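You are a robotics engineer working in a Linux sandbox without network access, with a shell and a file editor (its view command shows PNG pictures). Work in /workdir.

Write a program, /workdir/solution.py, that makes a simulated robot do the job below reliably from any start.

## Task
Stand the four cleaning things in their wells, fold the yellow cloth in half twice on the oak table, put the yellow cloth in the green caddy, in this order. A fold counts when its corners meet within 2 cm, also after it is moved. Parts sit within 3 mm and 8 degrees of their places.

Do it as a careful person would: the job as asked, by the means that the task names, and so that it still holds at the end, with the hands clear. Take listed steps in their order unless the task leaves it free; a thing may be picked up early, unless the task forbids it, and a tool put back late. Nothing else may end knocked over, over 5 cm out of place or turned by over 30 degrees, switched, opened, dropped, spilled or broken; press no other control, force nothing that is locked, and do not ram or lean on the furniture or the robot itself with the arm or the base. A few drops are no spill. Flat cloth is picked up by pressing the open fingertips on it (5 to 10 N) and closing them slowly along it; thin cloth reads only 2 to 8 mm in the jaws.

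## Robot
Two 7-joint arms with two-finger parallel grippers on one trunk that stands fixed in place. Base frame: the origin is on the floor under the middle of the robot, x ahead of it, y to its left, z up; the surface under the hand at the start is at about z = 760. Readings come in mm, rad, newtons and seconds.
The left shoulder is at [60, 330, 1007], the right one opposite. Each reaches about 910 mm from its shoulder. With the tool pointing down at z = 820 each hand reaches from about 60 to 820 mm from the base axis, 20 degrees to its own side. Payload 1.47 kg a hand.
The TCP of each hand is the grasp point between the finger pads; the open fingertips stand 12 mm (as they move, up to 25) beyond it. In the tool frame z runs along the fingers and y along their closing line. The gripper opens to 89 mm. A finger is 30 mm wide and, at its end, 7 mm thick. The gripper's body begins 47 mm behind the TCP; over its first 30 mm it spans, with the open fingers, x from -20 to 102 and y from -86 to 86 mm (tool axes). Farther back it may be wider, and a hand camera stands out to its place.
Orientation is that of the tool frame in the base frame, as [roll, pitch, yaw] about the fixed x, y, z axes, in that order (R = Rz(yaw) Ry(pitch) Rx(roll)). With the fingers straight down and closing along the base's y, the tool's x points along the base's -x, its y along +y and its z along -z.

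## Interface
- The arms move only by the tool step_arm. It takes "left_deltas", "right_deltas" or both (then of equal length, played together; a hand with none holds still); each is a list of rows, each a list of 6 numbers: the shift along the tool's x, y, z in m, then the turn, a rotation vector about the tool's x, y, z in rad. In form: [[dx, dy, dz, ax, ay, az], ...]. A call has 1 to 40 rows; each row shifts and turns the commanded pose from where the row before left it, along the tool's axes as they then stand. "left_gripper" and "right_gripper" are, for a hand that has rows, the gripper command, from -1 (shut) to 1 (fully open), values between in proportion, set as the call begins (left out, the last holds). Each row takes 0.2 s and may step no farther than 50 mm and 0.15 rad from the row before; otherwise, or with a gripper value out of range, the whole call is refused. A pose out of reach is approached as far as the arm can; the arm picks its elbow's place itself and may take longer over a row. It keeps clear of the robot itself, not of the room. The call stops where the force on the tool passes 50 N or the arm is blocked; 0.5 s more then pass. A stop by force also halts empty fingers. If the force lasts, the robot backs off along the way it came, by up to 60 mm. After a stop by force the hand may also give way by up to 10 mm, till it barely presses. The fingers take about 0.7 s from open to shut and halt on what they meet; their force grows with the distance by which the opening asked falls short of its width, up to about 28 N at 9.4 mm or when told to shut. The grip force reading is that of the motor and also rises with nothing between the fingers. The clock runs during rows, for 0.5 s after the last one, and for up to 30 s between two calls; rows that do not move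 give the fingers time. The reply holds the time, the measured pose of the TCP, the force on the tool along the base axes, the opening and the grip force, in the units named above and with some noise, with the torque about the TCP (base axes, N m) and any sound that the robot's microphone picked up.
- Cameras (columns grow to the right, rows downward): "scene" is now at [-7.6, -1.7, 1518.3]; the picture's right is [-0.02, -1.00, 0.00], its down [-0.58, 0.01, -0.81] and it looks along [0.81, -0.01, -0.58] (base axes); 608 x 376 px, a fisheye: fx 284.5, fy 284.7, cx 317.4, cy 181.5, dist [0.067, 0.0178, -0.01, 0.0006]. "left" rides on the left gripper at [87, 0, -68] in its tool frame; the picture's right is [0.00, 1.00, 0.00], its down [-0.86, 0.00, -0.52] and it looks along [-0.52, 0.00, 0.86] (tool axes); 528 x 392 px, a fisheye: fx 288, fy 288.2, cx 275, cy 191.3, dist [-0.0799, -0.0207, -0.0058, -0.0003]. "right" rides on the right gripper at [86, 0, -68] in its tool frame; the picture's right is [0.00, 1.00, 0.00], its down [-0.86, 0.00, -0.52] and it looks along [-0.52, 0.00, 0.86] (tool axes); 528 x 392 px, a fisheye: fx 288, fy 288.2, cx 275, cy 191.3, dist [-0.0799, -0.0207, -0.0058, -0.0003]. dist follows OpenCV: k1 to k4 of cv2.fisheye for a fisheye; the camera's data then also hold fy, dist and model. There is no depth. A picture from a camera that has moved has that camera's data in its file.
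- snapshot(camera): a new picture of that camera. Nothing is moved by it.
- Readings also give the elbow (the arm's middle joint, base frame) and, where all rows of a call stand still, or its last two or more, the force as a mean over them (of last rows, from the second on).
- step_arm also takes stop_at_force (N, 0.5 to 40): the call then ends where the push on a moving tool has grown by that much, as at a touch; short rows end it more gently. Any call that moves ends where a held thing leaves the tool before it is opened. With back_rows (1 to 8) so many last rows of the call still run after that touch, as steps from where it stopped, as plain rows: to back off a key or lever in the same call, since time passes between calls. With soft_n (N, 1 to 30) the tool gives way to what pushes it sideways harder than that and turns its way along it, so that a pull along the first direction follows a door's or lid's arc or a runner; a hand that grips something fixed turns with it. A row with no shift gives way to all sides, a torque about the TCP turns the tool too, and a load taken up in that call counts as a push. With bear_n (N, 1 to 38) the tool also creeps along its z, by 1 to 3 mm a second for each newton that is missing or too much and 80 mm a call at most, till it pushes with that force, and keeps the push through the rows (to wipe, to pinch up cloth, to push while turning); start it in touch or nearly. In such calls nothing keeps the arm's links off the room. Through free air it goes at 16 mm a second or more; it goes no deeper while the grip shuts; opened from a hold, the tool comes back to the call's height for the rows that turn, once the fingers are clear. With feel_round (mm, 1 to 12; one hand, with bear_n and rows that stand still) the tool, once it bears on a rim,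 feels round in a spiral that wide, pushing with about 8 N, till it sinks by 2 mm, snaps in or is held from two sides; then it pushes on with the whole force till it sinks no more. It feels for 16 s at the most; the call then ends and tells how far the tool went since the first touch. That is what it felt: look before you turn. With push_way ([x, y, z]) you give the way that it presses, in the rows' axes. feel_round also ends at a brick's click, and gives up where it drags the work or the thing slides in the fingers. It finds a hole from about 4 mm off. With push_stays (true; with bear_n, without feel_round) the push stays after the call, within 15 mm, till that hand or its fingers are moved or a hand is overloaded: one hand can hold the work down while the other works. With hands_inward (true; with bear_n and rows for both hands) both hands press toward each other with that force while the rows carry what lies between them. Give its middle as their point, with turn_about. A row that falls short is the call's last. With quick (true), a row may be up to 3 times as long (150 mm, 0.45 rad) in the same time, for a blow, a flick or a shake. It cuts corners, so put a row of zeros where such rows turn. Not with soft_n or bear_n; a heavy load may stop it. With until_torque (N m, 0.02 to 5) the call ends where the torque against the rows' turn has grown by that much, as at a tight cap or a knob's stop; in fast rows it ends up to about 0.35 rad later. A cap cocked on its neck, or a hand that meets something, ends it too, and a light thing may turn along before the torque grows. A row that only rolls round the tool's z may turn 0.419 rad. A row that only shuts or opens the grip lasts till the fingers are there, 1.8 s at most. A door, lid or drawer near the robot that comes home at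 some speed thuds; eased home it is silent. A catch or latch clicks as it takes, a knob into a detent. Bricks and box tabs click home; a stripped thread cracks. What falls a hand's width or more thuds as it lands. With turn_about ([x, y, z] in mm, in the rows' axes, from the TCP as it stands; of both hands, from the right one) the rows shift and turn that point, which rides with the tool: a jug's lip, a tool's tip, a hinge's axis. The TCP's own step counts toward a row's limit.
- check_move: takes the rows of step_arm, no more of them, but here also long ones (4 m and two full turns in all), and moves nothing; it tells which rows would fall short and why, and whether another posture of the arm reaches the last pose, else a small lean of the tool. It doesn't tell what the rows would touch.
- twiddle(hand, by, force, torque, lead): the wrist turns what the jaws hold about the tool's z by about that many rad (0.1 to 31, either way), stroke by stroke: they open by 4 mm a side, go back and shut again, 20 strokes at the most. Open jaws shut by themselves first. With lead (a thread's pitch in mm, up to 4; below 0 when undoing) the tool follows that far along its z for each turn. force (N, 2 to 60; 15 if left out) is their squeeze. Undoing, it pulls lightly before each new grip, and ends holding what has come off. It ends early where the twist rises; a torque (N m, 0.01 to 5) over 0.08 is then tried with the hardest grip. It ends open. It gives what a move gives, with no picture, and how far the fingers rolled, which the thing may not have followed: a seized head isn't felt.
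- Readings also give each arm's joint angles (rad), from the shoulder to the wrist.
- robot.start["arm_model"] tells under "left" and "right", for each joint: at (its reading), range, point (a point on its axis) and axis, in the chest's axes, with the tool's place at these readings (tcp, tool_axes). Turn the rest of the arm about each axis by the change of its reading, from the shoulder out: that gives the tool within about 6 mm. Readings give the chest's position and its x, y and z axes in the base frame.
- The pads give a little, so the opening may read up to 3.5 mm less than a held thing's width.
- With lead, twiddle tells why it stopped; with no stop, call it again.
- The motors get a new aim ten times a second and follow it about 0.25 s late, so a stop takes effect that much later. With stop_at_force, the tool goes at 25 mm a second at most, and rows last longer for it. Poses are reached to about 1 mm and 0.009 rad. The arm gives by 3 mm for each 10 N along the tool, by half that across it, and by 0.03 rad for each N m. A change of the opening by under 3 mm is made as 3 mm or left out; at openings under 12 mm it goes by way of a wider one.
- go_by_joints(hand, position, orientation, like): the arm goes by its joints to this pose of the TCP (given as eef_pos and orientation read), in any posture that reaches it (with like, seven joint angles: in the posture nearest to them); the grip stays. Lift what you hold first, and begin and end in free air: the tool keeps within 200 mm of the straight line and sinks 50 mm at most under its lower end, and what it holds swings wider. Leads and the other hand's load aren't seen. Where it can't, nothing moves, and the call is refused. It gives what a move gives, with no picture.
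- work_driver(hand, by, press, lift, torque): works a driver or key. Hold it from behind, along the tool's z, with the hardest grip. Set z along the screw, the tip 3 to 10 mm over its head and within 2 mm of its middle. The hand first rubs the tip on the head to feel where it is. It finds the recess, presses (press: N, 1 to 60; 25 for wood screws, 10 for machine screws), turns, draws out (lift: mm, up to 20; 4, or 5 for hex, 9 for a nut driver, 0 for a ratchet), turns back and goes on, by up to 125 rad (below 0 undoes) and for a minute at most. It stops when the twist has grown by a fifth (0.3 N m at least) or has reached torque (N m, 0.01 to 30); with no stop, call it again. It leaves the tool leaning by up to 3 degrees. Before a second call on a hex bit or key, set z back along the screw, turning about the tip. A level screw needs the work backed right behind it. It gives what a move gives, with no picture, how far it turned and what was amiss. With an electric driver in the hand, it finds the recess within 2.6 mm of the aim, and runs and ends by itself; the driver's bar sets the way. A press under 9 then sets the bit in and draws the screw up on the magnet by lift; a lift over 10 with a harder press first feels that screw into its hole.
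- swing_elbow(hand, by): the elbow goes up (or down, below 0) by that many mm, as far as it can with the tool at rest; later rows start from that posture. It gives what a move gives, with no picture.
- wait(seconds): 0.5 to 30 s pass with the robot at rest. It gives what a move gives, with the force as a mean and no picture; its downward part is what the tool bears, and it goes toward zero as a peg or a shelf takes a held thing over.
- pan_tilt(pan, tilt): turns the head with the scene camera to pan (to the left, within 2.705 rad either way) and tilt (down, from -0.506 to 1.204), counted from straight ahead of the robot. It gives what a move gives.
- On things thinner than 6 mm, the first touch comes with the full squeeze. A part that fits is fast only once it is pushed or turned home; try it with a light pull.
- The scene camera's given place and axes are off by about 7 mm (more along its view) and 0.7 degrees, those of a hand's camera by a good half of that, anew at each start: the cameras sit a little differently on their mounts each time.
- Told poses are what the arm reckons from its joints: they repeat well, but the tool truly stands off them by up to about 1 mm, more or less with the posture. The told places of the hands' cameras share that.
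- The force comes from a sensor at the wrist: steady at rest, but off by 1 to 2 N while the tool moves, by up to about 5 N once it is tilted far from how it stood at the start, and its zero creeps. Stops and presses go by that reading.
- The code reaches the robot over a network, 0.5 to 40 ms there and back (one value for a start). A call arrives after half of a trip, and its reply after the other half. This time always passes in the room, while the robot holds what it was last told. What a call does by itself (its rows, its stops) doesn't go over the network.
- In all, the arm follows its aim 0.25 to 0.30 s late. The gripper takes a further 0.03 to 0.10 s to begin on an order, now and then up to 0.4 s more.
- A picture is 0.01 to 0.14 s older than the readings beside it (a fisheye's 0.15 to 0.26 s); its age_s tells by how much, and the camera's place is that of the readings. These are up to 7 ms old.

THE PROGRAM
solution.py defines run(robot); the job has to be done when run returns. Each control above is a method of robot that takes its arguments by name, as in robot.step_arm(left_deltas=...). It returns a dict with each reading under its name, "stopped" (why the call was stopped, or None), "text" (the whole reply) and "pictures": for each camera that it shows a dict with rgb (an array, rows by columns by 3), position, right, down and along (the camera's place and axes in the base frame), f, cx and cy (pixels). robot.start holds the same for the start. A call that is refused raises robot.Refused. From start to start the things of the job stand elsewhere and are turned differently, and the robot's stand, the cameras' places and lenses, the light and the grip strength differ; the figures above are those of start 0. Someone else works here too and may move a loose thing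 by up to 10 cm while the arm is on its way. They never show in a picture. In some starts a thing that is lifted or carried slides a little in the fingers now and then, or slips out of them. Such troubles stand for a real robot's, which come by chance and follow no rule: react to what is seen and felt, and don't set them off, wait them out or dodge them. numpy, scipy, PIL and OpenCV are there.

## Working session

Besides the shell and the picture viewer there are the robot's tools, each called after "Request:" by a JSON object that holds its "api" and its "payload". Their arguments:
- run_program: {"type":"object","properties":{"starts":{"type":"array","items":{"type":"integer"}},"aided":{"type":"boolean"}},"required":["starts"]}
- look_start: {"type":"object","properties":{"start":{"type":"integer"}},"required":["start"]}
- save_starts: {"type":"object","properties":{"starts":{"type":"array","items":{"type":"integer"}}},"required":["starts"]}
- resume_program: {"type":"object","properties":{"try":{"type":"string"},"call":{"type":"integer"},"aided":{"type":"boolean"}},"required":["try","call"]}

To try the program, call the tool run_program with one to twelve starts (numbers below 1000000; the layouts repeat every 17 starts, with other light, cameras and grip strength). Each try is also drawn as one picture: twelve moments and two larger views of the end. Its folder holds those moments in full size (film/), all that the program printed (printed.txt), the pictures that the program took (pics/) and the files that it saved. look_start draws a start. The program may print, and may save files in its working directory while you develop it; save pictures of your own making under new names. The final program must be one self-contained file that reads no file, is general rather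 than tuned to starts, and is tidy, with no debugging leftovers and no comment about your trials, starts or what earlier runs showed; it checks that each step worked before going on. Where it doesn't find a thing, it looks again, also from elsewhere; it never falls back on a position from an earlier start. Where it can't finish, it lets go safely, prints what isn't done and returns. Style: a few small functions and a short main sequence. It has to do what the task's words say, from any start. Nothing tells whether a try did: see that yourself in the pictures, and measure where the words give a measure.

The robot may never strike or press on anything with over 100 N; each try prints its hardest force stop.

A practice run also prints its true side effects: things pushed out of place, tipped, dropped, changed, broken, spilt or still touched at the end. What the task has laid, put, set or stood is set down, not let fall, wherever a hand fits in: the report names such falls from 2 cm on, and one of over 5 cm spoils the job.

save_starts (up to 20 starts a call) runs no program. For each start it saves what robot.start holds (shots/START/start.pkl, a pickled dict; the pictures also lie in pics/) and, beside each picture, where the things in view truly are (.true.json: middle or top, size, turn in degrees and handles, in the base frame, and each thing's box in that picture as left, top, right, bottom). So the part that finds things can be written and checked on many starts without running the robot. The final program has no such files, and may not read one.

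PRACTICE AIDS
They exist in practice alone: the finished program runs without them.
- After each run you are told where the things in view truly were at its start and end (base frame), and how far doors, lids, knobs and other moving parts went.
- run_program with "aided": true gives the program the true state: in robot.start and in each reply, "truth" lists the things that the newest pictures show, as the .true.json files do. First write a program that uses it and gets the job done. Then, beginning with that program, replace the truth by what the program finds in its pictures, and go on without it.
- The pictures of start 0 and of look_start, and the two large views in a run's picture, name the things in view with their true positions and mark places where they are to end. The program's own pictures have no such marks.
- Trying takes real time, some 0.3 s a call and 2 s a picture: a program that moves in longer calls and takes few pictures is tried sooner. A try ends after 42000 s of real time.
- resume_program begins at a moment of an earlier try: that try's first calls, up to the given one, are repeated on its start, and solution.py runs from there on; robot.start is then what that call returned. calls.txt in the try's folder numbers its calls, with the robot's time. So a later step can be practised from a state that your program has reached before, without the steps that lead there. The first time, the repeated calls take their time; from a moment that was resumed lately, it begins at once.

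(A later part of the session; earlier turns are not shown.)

View /workdir/v/b.png

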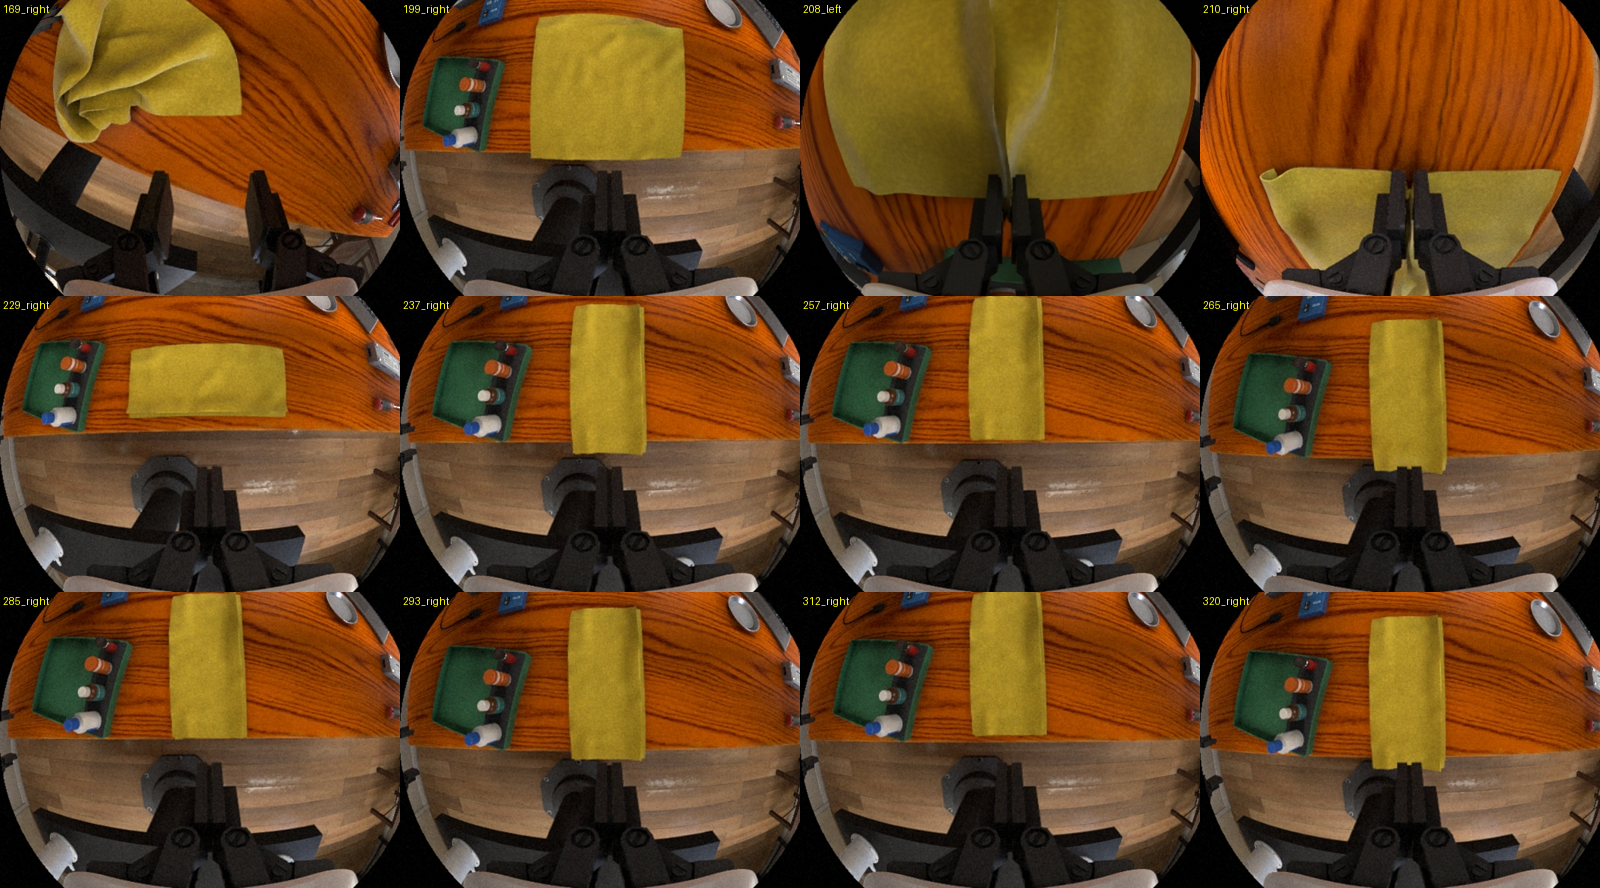

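View /workdir/v/a.png

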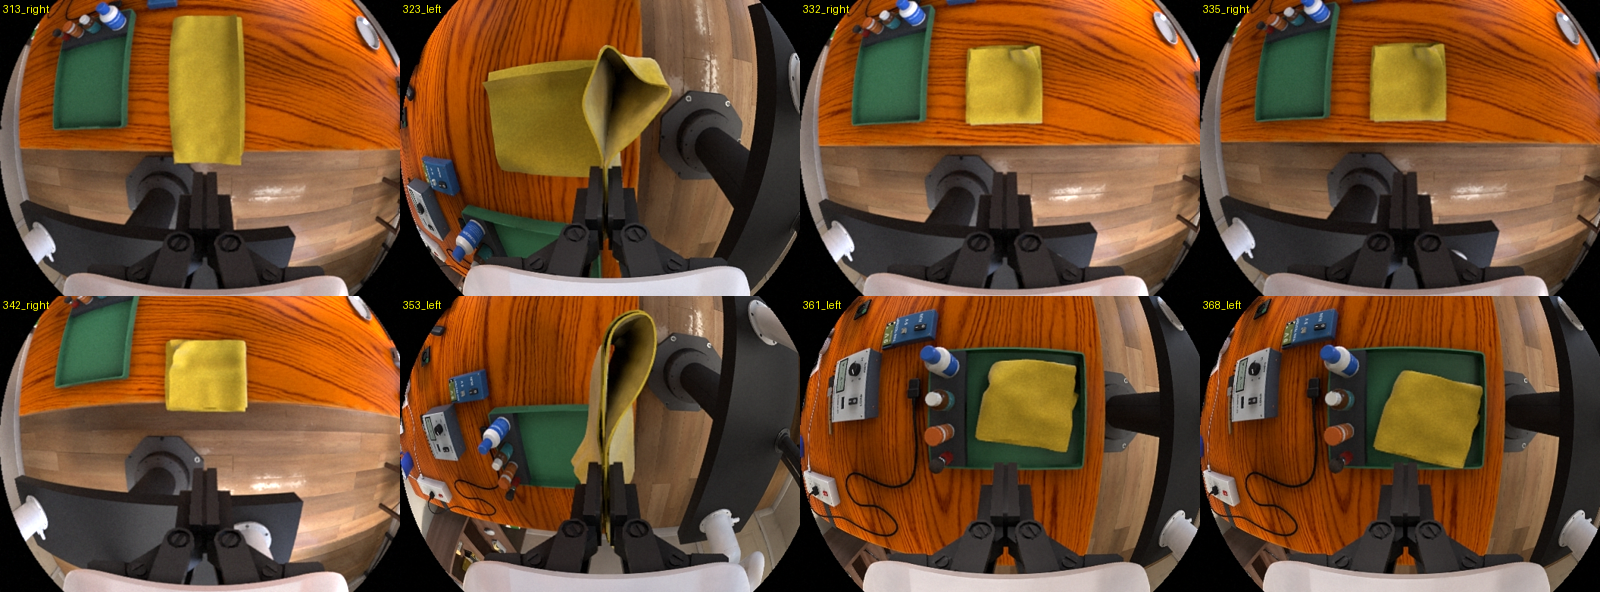

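```bash
cd /workdir; ls; cat mk.sh mkr.sh; ls runs | tail -10
```

```text
__pycache__
dev
lg.py
mk.sh
mkr.sh
mont.py
old
pics
runs
shots
solution.py
src
start0
summ.py
tops.py
v
v.sh
#!/bin/bash
# usage: mk.sh [dev main]
cd /workdir
if [ -z "$1" ]; then cat src/p?.py > solution.py; else cat src/p?.py dev/shim.py dev/$1.py > solution.py; fi
python -c "import ast;ast.parse(open('solution.py').read())" && wc -l solution.py
#!/bin/bash
# usage: mkr.sh main 'extra code' : build for a resume
cd /workdir; cat src/p?.py dev/shim.py dev/m4.py dev/res.py dev/$1.py > solution.py; echo "$2" >> solution.py
python -c "import ast;ast.parse(open('solution.py').read())" && wc -l solution.py
105_start213
105_start214
105_start215
105_start216
105_start217
105_start218
105_start219
105_start220
105_start221
105_start222
```

```bash
cd /workdir; wc -l src/*; cat src/p5.py
```

```text
  352 src/p1.py
  143 src/p2.py
  312 src/p3.py
  113 src/p4.py
  420 src/p5.py
   37 src/p6.py
 1377 total


# ---------------------------------------------------------------- handling the cloth

LEG = 116.5  # the cloth that is left on either side of a pinch at its middle
INSET = 52  # from the corners of the folded cloth to a grip on its faces


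def tips_at(hand, xy, height, yaw, lean=(0, 0), limit=620):
    """The pose with the shut fingertips at this height over the table."""
    return reaching(hand, at_height(xy, TABLE + height), yaw, lean, (0, 0, TIP), limit)


def tips_of(q):
    return q[:3] + TIP * tool_axes(q)[:, 2]


def setback(opening):
    """How far open fingertips stand behind shut ones."""
    return np.interp(opening, [35, 44, 67, 89], [0, .9, 4.9, 12])


def cloth_lane(bench):
    """The y of the middle of the bare lane, as near to both arms as can be, in which the cloth is worked."""
    rim = bench.caddy.point(*np.meshgrid([-126, 126], [-96, 96]))[..., 1].min()
    left = min(-60, rim - 22, *(bench.caddy.well(item)[1] - 100 for item in ITEMS))
    for y in np.arange(left - SIDE / 2, -450, -4):
        if np.sum(abs(bench.bare - y) < SIDE / 2 + 16) >= SIDE / 2 + 15:
            return y
    raise Failed('there is no room to spread the cloth')


def overlook(bench):
    """Looks down on the cloth with the right hand and returns its outline."""
    for aside in ((0, 0), (0, 0), (0, 0), (0, -200), (150, 0), (-100, 100)):
        centre = np.add(bench.cloth, aside)
        bench.arms.move({RIGHT: viewpoint(RIGHT, centre - [62, 0], 1160, -pi)}, opening=0)
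        bench.view = bench.arms.look(RIGHT)
        outline = outline_in(bench.view, centre)
        if outline is not None:
            bench.cloth = middle_of(outline)
            if norm((bench.cloth - centre) * [1, .3]) < 35:
                return outline
    raise Failed('the cloth is not to be seen')


def press_level(arms, hands, force):
    """Presses the open fingers down and tips each hand till both of its fingers bear alike."""
    def twist(hand):
        return tool_axes(arms.pose(hand))[:, 0] @ arms.read(hand, 'torque')
    free = {hand: twist(hand) for hand in hands}
    arms.stay(hands, 5, bear_n=force)
    for _ in range(3):
        uneven = {hand: twist(hand) - free[hand] for hand in hands}
        if all(abs(uneven[hand]) < .07 and arms.read(hand, 'contact_force')[2] > force / 2 for hand in hands):
            break
        arms.step({hand: [[0, 0, 0, .07 * uneven[hand], 0, 0], [0] * 6, [0] * 6] for hand in hands}, bear_n=force)


def slide(arms, start, yaw, way, opening=76):
    """Presses the right hand's open fingers on the cloth and slides it along a way of places and turns."""
    down = tips_at(RIGHT, start, 7 - setback(opening), yaw, limit=640)
    arms.move({RIGHT: tips_at(RIGHT, start, 70, yaw)}, {RIGHT: down}, opening=opening)
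    press_level(arms, [RIGHT], 6)
    q = arms.pose(RIGHT)
    arms.attempt(*({RIGHT: q + [*(xy - start), 0, turn, 0, 0]} for xy, turn in way), stride=20, bear_n=6)
    arms.lift([RIGHT], 70)


def pinch_place(hand, xy, yaw, opening, limit=640):
    """The pose with both open fingertips on the table, leaning about the closing line if the arm needs it."""
    outward = heading(yaw) * np.sign(heading(yaw) @ (xy - SHOULDER[hand][:2]))
    for lean in np.arange(0, .6, .02):
        q = tips_at(hand, xy + min(8, 80 * lean) * outward, 15 * np.sin(lean) - setback(opening), yaw, lean * outward, 999)
        if stretch_of(hand, raised(q, 12)) < limit:
            break
    return q


def pinch(arms, places, opening):
    """Pinches up a ridge of cloth at each hand's place and tells whether all hands hold one."""
    hands = list(places)
    arms.move({hand: reaching(hand, q[:3] + [0, 0, 60], q[3], q[4:], limit=642) for hand, q in places.items()}, opening=opening)
    arms.move({hand: raised(q, 7) for hand, q in places.items()})
    press_level(arms, hands, 8)
    arms.stay(hands, 2, bear_n=8, opening=0)
    arms.attempt({hand: raised(arms.pose(hand), 12) for hand in hands})
    return all(1.5 < arms.read(hand, 'grip_width') < 7 for hand in hands)


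def unpinch(arms, hands, opening, onward=0):
    """Opens the fingers while they press on the cloth, which draws its ridge flat."""
    count = int(np.ceil(opening / 18))
    arms.stay(hands, 4, bear_n=7)
    for k in range(count):
        rows = {hand: [[*tool_axes(arms.pose(hand))[0] * onward / count / 3000, 0, 0, 0]] * 3 for hand in hands}
        arms.step(rows, opening=opening * (k + 1) / count, bear_n=7)
    arms.lift(hands, 50, stride=25)


def draw_taut(arms, holding_at, span):
    """Parts the hands, which hold the cloth between them, till it pulls. Returns a span just short of that."""
    def tension():
        return (arms.read(RIGHT, 'contact_force') - arms.read(LEFT, 'contact_force'))[1] / 2
    slack = tension()
    for span in np.arange(span + 7, SIDE + 20, 7):
        arms.move(holding_at(span))
        if tension() > slack + .6:
            return span - 5.5
    raise Failed('the cloth has slipped from a hand')


def fetch_heap(bench):
    """Slides the heap till the left hand can reach its corner. Returns its outline."""
    for _ in range(4):
        outline = overlook(bench)
        corners = heap_corners(outline)
        shift = np.minimum([bench.edge + 180, bench.lane + 110] - corners[LEFT], [0, 200])
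        if norm(corners[LEFT] - [30, 0] - SHOULDER[LEFT][:2]) < 725 or norm(shift) < 45:
            break
        corner, along = side_from(outline, corners[LEFT], 1)
        start = corner + 70 * along + 52 * turned(along, pi / 2)
        slide(bench.arms, start, wrap(angle(along), -1.5 * pi), [(start + shift, 0)], 60)
    return outline


def bare_corners(bench, outline):
    """Draws the heap's corners out from under pleats that lie next to them. Returns its outline."""
    for hand in BOTH * 2:
        corner = heap_corners(outline)[hand]
        if is_pleated(bench.view, outline, corner, WAY[hand]):
            along = bend_of(outline, corner, -WAY[hand], 44)[1]
            out = np.maximum(corner - 40 * along, [bench.edge + 12, -np.inf])
            slide(bench.arms, corner + 2 * along, angle(along) - pi, [(out, 0)], 0)
            outline = overlook(bench)
    return outline


def take_corner(arms, hand, outline):
    """Pinches the side of the cloth next to a corner and tells whether that worked."""
    way, straight = WAY[hand], ACROSS if hand == LEFT else -pi / 2

    def place(inward, opening):
        yaw = straight + wrap(angle(along) - pi)
        return pinch_place(hand, corner + inward * along + 5 * turned(along, way * pi / 2), yaw, opening)
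    corner, along = side_from(outline, heap_corners(outline)[hand], way)
    for inward, opening in ((29, 42), (44, 50), (58, 50), (36, 56)):
        q = place(inward, opening)
        arms.move({hand: reaching(hand, q[:3] + [0, 0, 110], q[3], q[4:], limit=642)}, opening=opening)
        outline = outline_in(arms.look(hand), corner)
        if outline is None or norm(outline - corner, axis=1).min() > 30:
            return False
        near = outline[norm(outline - corner, axis=1) < 36]
        corner, along = side_from(outline, outermost(near, angle(along) - way * .75 * pi), way)
        if pinch(arms, {hand: place(inward, opening)}, opening):
            return True
        unpinch(arms, [hand], opening + 6)
    return False


def take_corners(bench):
    """Takes the heap by the two corners of its open hem."""
    arms = bench.arms
    for _ in range(3):
        outline = bare_corners(bench, fetch_heap(bench))
        arms.park(RIGHT)
        if take_corner(arms, LEFT, outline):
            q = arms.pose(LEFT)
            arms.move({LEFT: tips_at(LEFT, tips_of(q)[:2], 25, q[3], -.5 * heading(q[3]))})
            if take_corner(arms, RIGHT, outline):
                return
            arms.move({LEFT: q})
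            unpinch(arms, [LEFT], 48)
        arms.park(LEFT)
    raise Failed('its corners cannot be pinched')


def spread(bench):
    """Takes the heap up by two corners and draws it flat onto the table over the front edge."""
    arms = bench.arms

    def holding_at(x, span, height):
        lean = .15 * (height > 20)
        return {LEFT: tips_at(LEFT, (bench.edge + x, bench.lane + span / 2), height, ACROSS, (0, -lean)),
                RIGHT: tips_at(RIGHT, (bench.edge + x, bench.lane - span / 2), height, -pi / 2, (0, lean))}
    bench.lane = cloth_lane(bench)
    take_corners(bench)
    arms.lift(BOTH, 90, stride=30)
    arms.move(holding_at(60, 245, 285), stride=30)
    span = draw_taut(arms, lambda span: holding_at(60, span, 285), 245)
    arms.move(*(holding_at(x, span, height) for x, height in ((-50, 285), (-50, 90), (60, 35), (230, 22))), stride=35)
    arms.move(holding_at(238, span, 7), stride=12)
    unpinch(arms, BOTH, 36, 11)
    bench.cloth = (bench.edge + 135, bench.lane)
    arms.park(LEFT)


def pinch_middles(bench, opening, thickness, slack):
    """Pinches both sides of the flat cloth and tells whether each pinch is at the middle of its side."""
    def leg(hand):
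        tips = tips_of(arms.pose(hand))[:2]
        near = outline_in(arms.look(hand), tips - LEG * onward, 70)
        return 0 if near is None else (tips - outermost(near, WAY[hand] * .75 * pi)) @ onward
    arms, outline, places = bench.arms, overlook(bench), {}
    corners, onward = near_corners(bench.view, outline)
    if abs(norm(corners[LEFT] - corners[RIGHT]) - SIDE) > 30:
        raise Failed('the cloth does not lie flat')
    for hand in BOTH:
        outward, rest = turned(onward, WAY[hand] * pi / 2), SIDE / 2 + .7 - (outline - corners[hand]) @ onward
        middle = outermost((outline + np.outer(rest, onward))[abs(rest) < 1], angle(outward))
        places[hand] = pinch_place(hand, middle - 9 * outward, ACROSS + angle(onward), opening, 646)
    held = pinch(arms, places, opening) and arms.read(LEFT, 'grip_width') > thickness
    return held and all(abs(leg(hand) - LEG) < slack for hand in BOTH)


def flatten(bench):
    """Undoes the pinches at the middles, only ever pulling at the near half, which a push would pleat."""
    arms = bench.arms
    reach = [x for x in range(41) if stretch_of(LEFT, arms.pose(LEFT) + [x, 0, 0, 0, 0, 0]) < 644]
    unpinch(arms, BOTH, 80, max(reach, default=0))
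    arms.park(LEFT)
    outline = overlook(bench)
    corners, onward = near_corners(bench.view, outline)
    starts = {hand: corners[hand] + turned((30, -14 * WAY[hand]), angle(onward)) for hand in BOTH}
    for height in (60, 8):
        arms.move({hand: tips_at(hand, starts[hand], height, ACROSS, limit=640) for hand in BOTH}, opening=0)
    arms.stay(BOTH, 6, bear_n=6)
    arms.attempt({hand: arms.pose(hand) + [bench.edge - 16 - corners[hand][0], 0, 0, 0, 0, 0] for hand in BOTH}, stride=8, bear_n=6)
    arms.lift(BOTH, 60)
    arms.park(LEFT)


def fold_once(bench):
    """Lifts the flat cloth by the middles of its sides, so that it hangs double, and lays it down.

    A thick, double ridge in the left hand is tried for first: it leaves a stiff crease that carries the next fold.
    The corners are dragged along the table before the rest comes down, so that none is tucked under.
    """
    arms = bench.arms

    def holding_at(x, span, height):
        return {hand: tips_at(hand, (bench.edge + x, bench.lane + side * span / 2), height, ACROSS)
                for hand, side in zip(BOTH, (1, -1))}
    for opening, thickness, slack in ((69, 3.05, 5.5), (71, 3.05, 5.5), (67, 3.05, 5.5), (73, 3.05, 7.5), (69, 1.5, 7.5)):
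        if pinch_middles(bench, opening, thickness, slack):
            break
        flatten(bench)
    else:
        raise Failed('its middle cannot be pinched')
    arms.move(holding_at(170, 252, 160), stride=25)
    span = draw_taut(arms, lambda span: holding_at(170, span, 160), 252)
    for x, height in ((195, 128), (160, 107), (135, 104), (110, 101)):
        arms.move(holding_at(x, span, height), stride=12)
    arms.move(holding_at(80, span, 55), holding_at(45, span, 8), stride=20)
    arms.stay(BOTH, opening=25)
    arms.lift(BOTH, 70, stride=25)
    bench.cloth = (bench.edge + 100, bench.lane)
    arms.park(LEFT)


def check_fold(outline, size):
    """Makes sure that the cloth is of the size that its folds should have left, and returns its box."""
    box = outline is not None and box_of(outline)
    if not box or abs(box.size - size).max() > 30:
        raise Failed('the corners do not meet')
    return box


def turn_to_edge(bench, overhang, size):
    """Gives the folded cloth a quarter turn and slides its near end over the table's edge."""
    box = check_fold(overlook(bench), size)
    length, turn = box.size[1] - 8, pi / 2 - box.yaw
    clear = np.array([bench.edge + length / 2 - 3, min(box.middle[1], bench.lane + SIDE / 2 - .56 * length - 5)])
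    bench.cloth = np.array([bench.edge + length / 2 - overhang, bench.lane + 65])
    slide(bench.arms, box.middle, box.yaw - pi,
          [((box.middle + 2 * clear) / 3, .2 * turn), (clear, .45 * turn), (clear, turn), (bench.cloth, turn)])


def square_up(bench, overhang, length):
    """Slides the folded cloth till it overhangs the table squarely. Returns its near left corner.

    An end that droops looks shorter than it is, so it is reckoned to be at least this length from the other end.
    """
    for attempt in range(6):
        outline = overlook(bench)
        box, corner = box_of(outline), left_corner(outline, -1)
        corner[0] = min(corner[0], left_corner(outline, 1)[0] - length)
        excess = bench.edge - overhang - corner[0]
        if abs(excess) < 4 + attempt / 2 and abs(box.yaw) < .06 + .02 * attempt:
            return corner
        slide(bench.arms, box.middle, box.yaw - pi / 2, [(box.middle + [excess + np.clip(excess, -4, 4), 0], -1.1 * box.yaw)])
    raise Failed('it cannot be brought to the edge')


def swing_of(bench):
    """How far the left hand has to point to the right to reach the cloth at the table's edge."""
    return np.clip((bench.lane + 225) / 400, -.35, 0)


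def pitched(bench, x, y, height, pitch):
    """The left hand by its fingertips, pitched down from level, with its closing line in the x-z plane."""
    level = tool_axes(pose((0, 0, 0), ACROSS + swing_of(bench), pi / 2 * heading(swing_of(bench))))
    axes = Rotation.from_rotvec([0, pitch, 0]).as_matrix() @ level
    return {LEFT: pose_of([x, y, TABLE + height] - TIP * axes[:, 2], axes, ACROSS)}


def scoop(bench, overhang, length, thickness):
    """Grips the overhanging end of the folded cloth by its faces, with all of its layers.

    The overhang has to let a finger under without drooping. Returns the grip's x and y and its depth.
    """
    arms, x = bench.arms, bench.edge + 4.5 + 15 * swing_of(bench)
    for more in (0, 4, -3, 2):
        corner = square_up(bench, overhang + more, length)
        y = corner[1] - INSET
        way_in = [{LEFT: reaching(LEFT, (x - 25, y + 60, 960), ACROSS)}, pitched(bench, x - 50, y, 120, .45),
                  pitched(bench, x - 50, y, -2.5, .35), pitched(bench, x, y, -2.5, .35)]
        arms.park(RIGHT)
        arms.move(way_in[0], opening=72)
        arms.move(*way_in[1:], stride=30)
        arms.move(pitched(bench, x, y, 21.5, .35), stride=12, opening=50)
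        arms.stay([LEFT], opening=0)
        if thickness < arms.read(LEFT, 'grip_width') < 7:
            return x, y, x - corner[0]
        arms.stay([LEFT], opening=50)
        arms.move(*way_in[::-1], stride=20)
        arms.park(LEFT)
        slide(arms, bench.cloth, -pi / 2, [(bench.cloth + [30, 0], 0)])
    raise Failed('its layers cannot be gripped')


def smooth_flap(bench):
    """Turns back a flap that lies on the folded cloth: one finger pins the cloth, the other one opens into the flap."""
    arms, way = bench.arms, heading(-1.08)
    for inward in ((92, 62), (100, 52)):
        outline = overlook(bench)
        if not has_flap(bench.view, outline):
            return
        start = outermost(outline, .25 * pi) - inward
        arms.move(*({RIGHT: tips_at(RIGHT, start, height, angle(way) - pi / 2)} for height in (60, 10)))
        arms.stay([RIGHT], 6, bear_n=3)
        for opening in range(11, 89, 11):
            shift = at_height(5.5 * way, setback(opening - 11) - setback(opening)) @ tool_axes(arms.pose(RIGHT))
            arms.step({RIGHT: [[*shift / 1000, 0, 0, 0], [0] * 6]}, opening=opening, bear_n=3)
        arms.lift([RIGHT], 60, stride=25)


def fold_again(bench):
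    """Carries the near end of the folded strip over onto its far end."""
    arms = bench.arms
    turn_to_edge(bench, 26, (SIDE / 2, SIDE))
    x, y, depth = scoop(bench, 25, SIDE + 8, 2.2)

    def stretch(back):
        return stretch_of(LEFT, pitched(bench, x + SIDE - back - 26 - 2 * depth, y, 20, 1.5)[LEFT])
    back = next((back for back in range(0, 70, 5) if stretch(back) < 625), 70)
    way = [(-back / 2, 35, .55), (-back - 15, 55, .7)] if back else []
    way += [(-back - 20 * (back > 0), 85, 1), (10 - back, 120, 1.3), (60 - back, 125, 1.5)]
    arms.move(*(pitched(bench, x + on, y, height, pitch) for on, height, pitch in way), stride=20)
    outline = outline_in(arms.look(LEFT), (x + 120, y))
    if outline is None or arms.read(LEFT, 'grip_width') < 1.2:
        raise Failed('it has slipped from the jaws')
    far = left_corner(outline, 1)
    x, y = far - [depth + 11, INSET + 6]
    arms.move(*(pitched(bench, x - short, y, height, 1.5) for short, height in ((55, 100), (15, 55), (0, 20))), stride=15)
    arms.stay([LEFT], opening=36)
    arms.move(pitched(bench, x + 8, y, 65, 1.4), stride=12)
    bench.cloth = far - SIDE / 4
    arms.park(LEFT)
    smooth_flap(bench)


def lay_in_tray(bench):
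    """Lays the hanging cloth into the tray, turned over, so that it cannot curl under. Returns the hand's yaw."""
    def laying(on, height, lean):
        way = heading(yaw - pi / 2)
        place = tray + on * way + (SIDE / 4 - INSET) * heading(yaw)
        return {LEFT: tips_at(LEFT, place, TRAY - TABLE + height, yaw, -lean * way, 640)}
    arms = bench.arms
    for _ in range(3):
        arms.move({LEFT: tips_at(LEFT, bench.caddy.middle - [120, 160], 285, ACROSS)}, stride=30)
        if not bench.follow_caddy(arms.look(LEFT), 0):
            break
    tray = bench.caddy.point(29)
    yaw = wrap(bench.caddy.yaw, azimuth(LEFT, tray) - pi - .4, pi)
    arms.move(laying(-66, 280, 0), stride=30)
    arms.move(laying(-66, 170, 0), laying(-66, 118, .2), laying(-35, 90, .4), laying(-5, 62, .5),
              laying(23, 36, .45), laying(43, 11, .35), stride=18)
    arms.stay([LEFT], opening=22)
    arms.move(laying(57, 26, .35), laying(69, 55, .35), laying(69, 170, .2), stride=15)
    return yaw


def check_tray(bench):
    """Makes sure that the cloth lies folded in the tray, and returns its outline."""
    outline = outline_in(bench.look_at_caddy(), bench.caddy.point(29), 130, TRAY + 6)
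    if norm(check_fold(outline, SIDE / 2).middle - bench.caddy.point(29)) > 35:
        raise Failed('it does not lie in the tray')
    return outline


def stroke_corners(arms, corner, yaw):
    """Strokes the slack of the cloth in the tray out toward its open side and pats its corners down."""
    over, *stroke = ({LEFT: tips_at(LEFT, corner + turned(inward, yaw), TRAY - TABLE + height, yaw, limit=640)}
                     for inward, height in (((-19, 50), 140), ((-19, 50), 17), ((-19, 11), 11)))
    arms.move(over, stride=30)
    arms.move(*stroke, stride=10)
    arms.stay([LEFT], 5, bear_n=3)
    arms.lift([LEFT], 140, stride=25)


def put_in_caddy(bench):
    """Takes the folded cloth by its open side, next to its corners, and lays it into the caddy."""
    turn_to_edge(bench, 23, SIDE / 2)
    x, y, _ = scoop(bench, 23, SIDE / 2 - 10, 3.8)
    bench.arms.move(*(pitched(bench, x + on, y, height, pitch)
                      for on, height, pitch in ((5, 60, .7), (35, 130, 1.2), (55, 200, 1.4))), stride=25)
    yaw = lay_in_tray(bench)
    stroke_corners(bench.arms, outermost(check_tray(bench), yaw - pi / 4), yaw)
    check_tray(bench)
```

```bash
cd /workdir; cat dev/mkres2.py dev/r16a.py dev/r15a.py dev/r14.py dev/res.py; cat src/p6.py
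```

```text
# table of bench states for resumes from UNAIDED runs: DIR:CALL ... (appends to dev/res.json)
exec(open('/workdir/dev/un.py').read())
T=json.load(open('dev/res.json')) if os.path.exists('dev/res.json') else {}
for a in sys.argv[1:]:
    d,c=a.split(':'); d='runs/'+d; calls=[l.split() for l in open(d+'/calls.txt') if l.split()[0].isdigit()]
    t=[float(l[1]) for l in calls if l[0]==c][0]; M=mounts(d); F=files(d)
    n=sum(l[3]=='snapshot' and int(l[0])<=int(c) for l in calls); F=F[:n]
    L=lambda f:load(f,0,M['left' if 'left' in os.path.basename(f) else 'right'])
    V=[L(f) for f in F[:8]]; b=Bench(None); b.edge=table_edge(V,(450,-230),220,0)[0]; b.bare=bare_strips(V,b.edge); b.caddy=find_caddy(V,(580,100),260)
    right=[i for i,f in enumerate(F) if i>=8 and 'right' in os.path.basename(f)]
    if right: b.follow_caddy(L(F[right[0]-1]))
    cloth=middle_of(outline_in(L(F[right[-1]]),(b.edge+120,-230))) if right else (b.edge+160,-250)
    T[str(t)]=dict(name=a,mounts=[M[h].round(2).tolist() for h in BOTH],lane=float(cloth_lane(b)),edge=float(b.edge),caddy=(b.caddy.middle.round(1).tolist(),float(b.caddy.yaw)),cloth=np.round(cloth,1).tolist())
    print(t,T[str(t)],os.path.basename(F[-1]))
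json.dump(T,open('dev/res.json','w'))
s=open('dev/res.py').read().split('\n',1)[1]
open('dev/res.py','w').write('_RES='+repr({float(k):v for k,v in T.items()})+'\n'+s)
def _say(s):
    T=np.array(_T['yellow cloth']['own_corners'],float); a=_S['s']
    log('  @',s,'tips',tips_of(Arms.pose(_B.arms,LEFT)).round().astype(int).tolist(),'w',a['left_grip_width'],'c1',T[1].astype(int).tolist(),'2/3/0',(T[[2,3,0]]-T[1]).astype(int).tolist(),'max',round(float(norm(T[:,None]-T,axis=2).max())))
_mv3=Arms.move
def _move3(self,*g,**o):
    if LEFT in g[0] and len(g)>1 and o.get("stride") in _SPLIT:
        for x in g: r=_mv3(self,x,**o); _say('step')
        return r
    r=_mv3(self,*g,**o)
    if LEFT in g[0]: _say(traceback.extract_stack()[-2].name)
    return r
def _body(robot):
    global _B
    _B=bench=_bench(robot); Arms.move=_move3; _say('start')
    x, y, _ = scoop(bench, 23, SIDE / 2 - 10, 3.8)
    bench.arms.move(*(pitched(bench, x + on, y, height, pitch)
                      for on, height, pitch in ((5, 60, .7), (35, 130, 1.2), (55, 200, 1.4))), stride=25)
    yaw = lay_in_tray(bench)
    stroke_corners(bench.arms, outermost(check_tray(bench), yaw - pi / 4), yaw)
    check_tray(bench)
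def _body(robot):
    global _B
    _B=bench=_bench(robot); arms=bench.arms; Arms.move=_move3; _say('start')
    _s=arms.stay
    def stay(h,c=1,**o):
        if o=={'opening':0}: arms.look(LEFT)
        r=_s(h,c,**o)
        if o=={'opening':0}: arms.look(LEFT)
        return r
    arms.stay=stay
    x, y, depth = scoop(bench, 25, SIDE + 8, 2.2)
    for on, height, pitch in ((0,45,.55),(0,85,1),(10,120,1.3),(60,125,1.5)):
        arms.move(pitched(bench, x + on, y, height, pitch), stride=20); arms.look(LEFT)
def _say(s):
    T=np.array(_T['yellow cloth']['own_corners'],float); a=_S['s']; t=tips_of(Arms.pose(_B.arms,LEFT))
    log('  @',s,'tips',t.round().astype(int).tolist(),'w',a['left_grip_width'],'0/3 rel tips',(T[[0,3]]-t).round().astype(int).tolist())
def _body(robot):
    global _B
    _B=bench=_bench(robot); Arms.move=_move3; _say('start'); globals()['turn_to_edge']=lambda *a:None
    fold_again(bench)
def _say(s):
    T=np.array(_T['yellow cloth']['own_corners'],float); a=_S['s']
    log('  @',s,'tips',tips_of(Arms.pose(_B.arms,LEFT)).round().astype(int).tolist(),'w',a['left_grip_width'],'c1',T[1].astype(int).tolist(),'2/3/0',(T[[2,3,0]]-T[1]).astype(int).tolist(),'max',round(float(norm(T[:,None]-T,axis=2).max())))
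_mv3=Arms.move
def _move3(self,*g,**o):
    if LEFT in g[0] and len(g)>1 and o.get("stride") in _SPLIT:
        for x in g: r=_mv3(self,x,**o); _say('step')
        return r
    r=_mv3(self,*g,**o)
    if LEFT in g[0]: _say(traceback.extract_stack()[-2].name)
    return r
def _body(robot):
    global _B
    _B=bench=_bench(robot); Arms.move=_move3; _say('start')
    x, y, _ = scoop(bench, 23, SIDE / 2 - 10, 3.8)
    bench.arms.move(*(pitched(bench, x + on, y, height, pitch)
                      for on, height, pitch in ((5, 60, .7), (35, 130, 1.2), (55, 200, 1.4))), stride=25)
    yaw = lay_in_tray(bench)
    stroke_corners(bench.arms, outermost(check_tray(bench), yaw - pi / 4), yaw)
    check_tray(bench)
def _body(robot):
    global _B
    _B=bench=_bench(robot); arms=bench.arms; Arms.move=_move3; _say('start')
    tray = bench.caddy.point(29); yaw = wrap(bench.caddy.yaw, azimuth(LEFT, tray) - pi - .4, pi)
    def laying(on, height, lean):
        way = heading(yaw - pi / 2)
        return {LEFT: tips_at(LEFT, tray + on * way + (SIDE / 4 - INSET) * heading(yaw), TRAY - TABLE + height, yaw, -lean * way, 640)}
    arms.stay([LEFT], opening=22); _say('opened')
    arms.move(laying(57, 26, .35), laying(69, 55, .35), laying(69, 170, .2), stride=15)
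    if _ST: globals()['stroke_corners']=_stroke
    stroke_corners(bench.arms, outermost(check_tray(bench), yaw - pi / 4), yaw)
    check_tray(bench)

def _stroke(arms, corner, yaw):
    over, *stroke = ({LEFT: tips_at(LEFT, corner + turned(inward, yaw), TRAY - TABLE + height, yaw, limit=640)}
                     for inward, height in ((_ST[0][0], 140), *_ST))
    arms.move(over, stride=30)
    arms.move(*stroke, stride=10)
    arms.stay([LEFT], 5, bear_n=3)
    arms.lift([LEFT], 140, stride=25)
def _say(s):
    T=np.array(_T['yellow cloth']['own_corners'],float); a=_S['s']
    log('  @',s,'tips',tips_of(Arms.pose(_B.arms,LEFT)).round().astype(int).tolist(),'w',a['left_grip_width'],'c1',T[1].astype(int).tolist(),'2/3/0',(T[[2,3,0]]-T[1]).astype(int).tolist(),'max',round(float(norm(T[:,None]-T,axis=2).max())))
_mv3=Arms.move
def _move3(self,*g,**o):
    if LEFT in g[0] and len(g)>1 and o.get("stride") in _SPLIT:
        for x in g: r=_mv3(self,x,**o); _say('step')
        return r
    r=_mv3(self,*g,**o)
    if LEFT in g[0]: _say(traceback.extract_stack()[-2].name)
    return r
def _body(robot):
    global _B
    _B=bench=_bench(robot); Arms.move=_move3; _say('start')
    x, y, _ = scoop(bench, 23, SIDE / 2 - 10, 3.8)
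    bench.arms.move(*(pitched(bench, x + on, y, height, pitch)
                      for on, height, pitch in ((5, 60, .7), (35, 130, 1.2), (55, 200, 1.4))), stride=25)
    yaw = lay_in_tray(bench)
    stroke_corners(bench.arms, outermost(check_tray(bench), yaw - pi / 4), yaw)
    check_tray(bench)
_RES={392.1: {'name': '094_start202:257', 'mounts': [[-0.37, -4.3, -0.89, -1.99, -0.18, -0.33], [3.73, 2.22, -4.73, 1.04, 0.69, -0.18]], 'lane': -252.91491096506553, 'edge': 433.5, 'caddy': [[573.6, 44.8], 4.752222222222223], 'cloth': [474.8, -189.4]}, 619.9: {'name': '094_start201:362', 'mounts': [[2.9, -0.62, -6.25, 0.24, -0.3, -1.44], [3.86, 1.44, -1.85, -1.54, -1.6, 0.01]], 'lane': -310.20087232888187, 'edge': 383.5, 'caddy': [[558.2, 1.0], 3.1544444444444446], 'cloth': [501.8, -254.3]}, 345.0: {'name': '094_start202:231', 'mounts': [[-0.37, -4.3, -0.89, -1.99, -0.18, -0.33], [3.73, 2.22, -4.73, 1.04, 0.69, -0.18]], 'lane': -252.91491096506553, 'edge': 433.5, 'caddy': [[573.6, 44.8], 4.752222222222223], 'cloth': [485.6, -189.6]}, 346.7: {'name': '094_start204:232', 'mounts': [[0.03, 0.29, 1.78, 0.6, 2.09, 2.99], [-1.39, -0.15, 3.69, 1.35, 1.92, -1.03]], 'lane': -206.0, 'edge': 433.5, 'caddy': [[555.2, 243.4], 4.754444444444444], 'cloth': [482.0, -147.1]}, 304.8: {'name': '094_start202:205', 'mounts': [[-0.37, -4.3, -0.89, -1.99, -0.18, -0.33], [3.73, 2.22, -4.73, 1.04, 0.69, -0.18]], 'lane': -252.91491096506553, 'edge': 433.5, 'caddy': [[573.6, 44.8], 4.752222222222223], 'cloth': [560.3, -192.0]}, 301.3: {'name': '094_start204:205', 'mounts': [[0.03, 0.29, 1.78, 0.6, 2.09, 2.99], [-1.39, -0.15, 3.69, 1.35, 1.92, -1.03]], 'lane': -206.0, 'edge': 433.5, 'caddy': [[555.2, 243.4], 4.754444444444444], 'cloth': [557.3, -149.1]}, 376.8: {'name': '094_start204:244', 'mounts': [[0.03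, 0.29, 1.78, 0.6, 2.09, 2.99], [-1.39, -0.15, 3.69, 1.35, 1.92, -1.03]], 'lane': -206.0, 'edge': 433.5, 'caddy': ([555.2, 243.4], 4.754444444444444), 'cloth': [482.0, -147.1]}, 423.2: {'name': '094_start202:272', 'mounts': [[-0.37, -4.3, -0.89, -1.99, -0.18, -0.33], [3.73, 2.22, -4.73, 1.04, 0.69, -0.18]], 'lane': -252.91491096506553, 'edge': 433.5, 'caddy': ([573.6, 44.8], 4.752222222222223), 'cloth': [474.2, -189.2]}}
def _bench(robot):
    r=_RES[min(_RES,key=lambda t:abs(t-robot.start['t']))]; b=Bench(Arms(robot)); b.arms.mounts=dict(zip(BOTH,map(np.array,r['mounts'])))
    b.lane,b.edge,b.cloth,b.caddy=r['lane'],r['edge'],np.array(r['cloth']),Caddy(np.array(r['caddy'][0]),r['caddy'][1]); b.bare=np.arange(-700,100,2.)
    log('fit_mount ->',r['mounts'][0]); log('fit_mount ->',r['mounts'][1]); log('cloth_lane ->',b.lane); return b


# ---------------------------------------------------------------- the job

STEPS = (('finding the things', Bench.look_over),
         ('standing the cleaning things in their wells', stand_items),
         ('spreading the cloth', spread),
         ('the first fold', fold_once),
         ('the second fold', fold_again),
         ('putting the cloth in the caddy', put_in_caddy))


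def let_go(bench):
    """Sets down on the table whatever the hands still hold, and lifts them."""
    arms = bench.arms
    poses = {hand: arms.pose(hand) for hand in BOTH
             if arms.read(hand, 'grip_width') > 1.2 and arms.read(hand, 'gripper_force') > 12}
    if poses:
        inward = max(max(0, bench.edge + 40 - q[0]) * (q[2] > CRUISE) for q in poses.values())
        over = {hand: q + [inward, 0, 0, 0, 0, 0] for hand, q in poses.items()}
        arms.attempt(over)
        arms.attempt({hand: raised(q, TABLE + 8 - tips_of(q)[2]) for hand, q in over.items()}, stride=15, stop_at_force=4)
        arms.stay(poses, opening=55)
    for hand in BOTH:
        arms.attempt({hand: raised(arms.pose(hand), max(0, 980 - arms.pose(hand)[2]))})


def run(robot):
    bench = Bench(Arms(robot))
    for k, (_, step) in enumerate(STEPS):
        try:
            step(bench)
        except (Failed, robot.Refused) as trouble:
            print(f'Not done: {", ".join(name for name, _ in STEPS[k:])} ({trouble}).')
            let_go(bench)
            return
    print('Done.')
```

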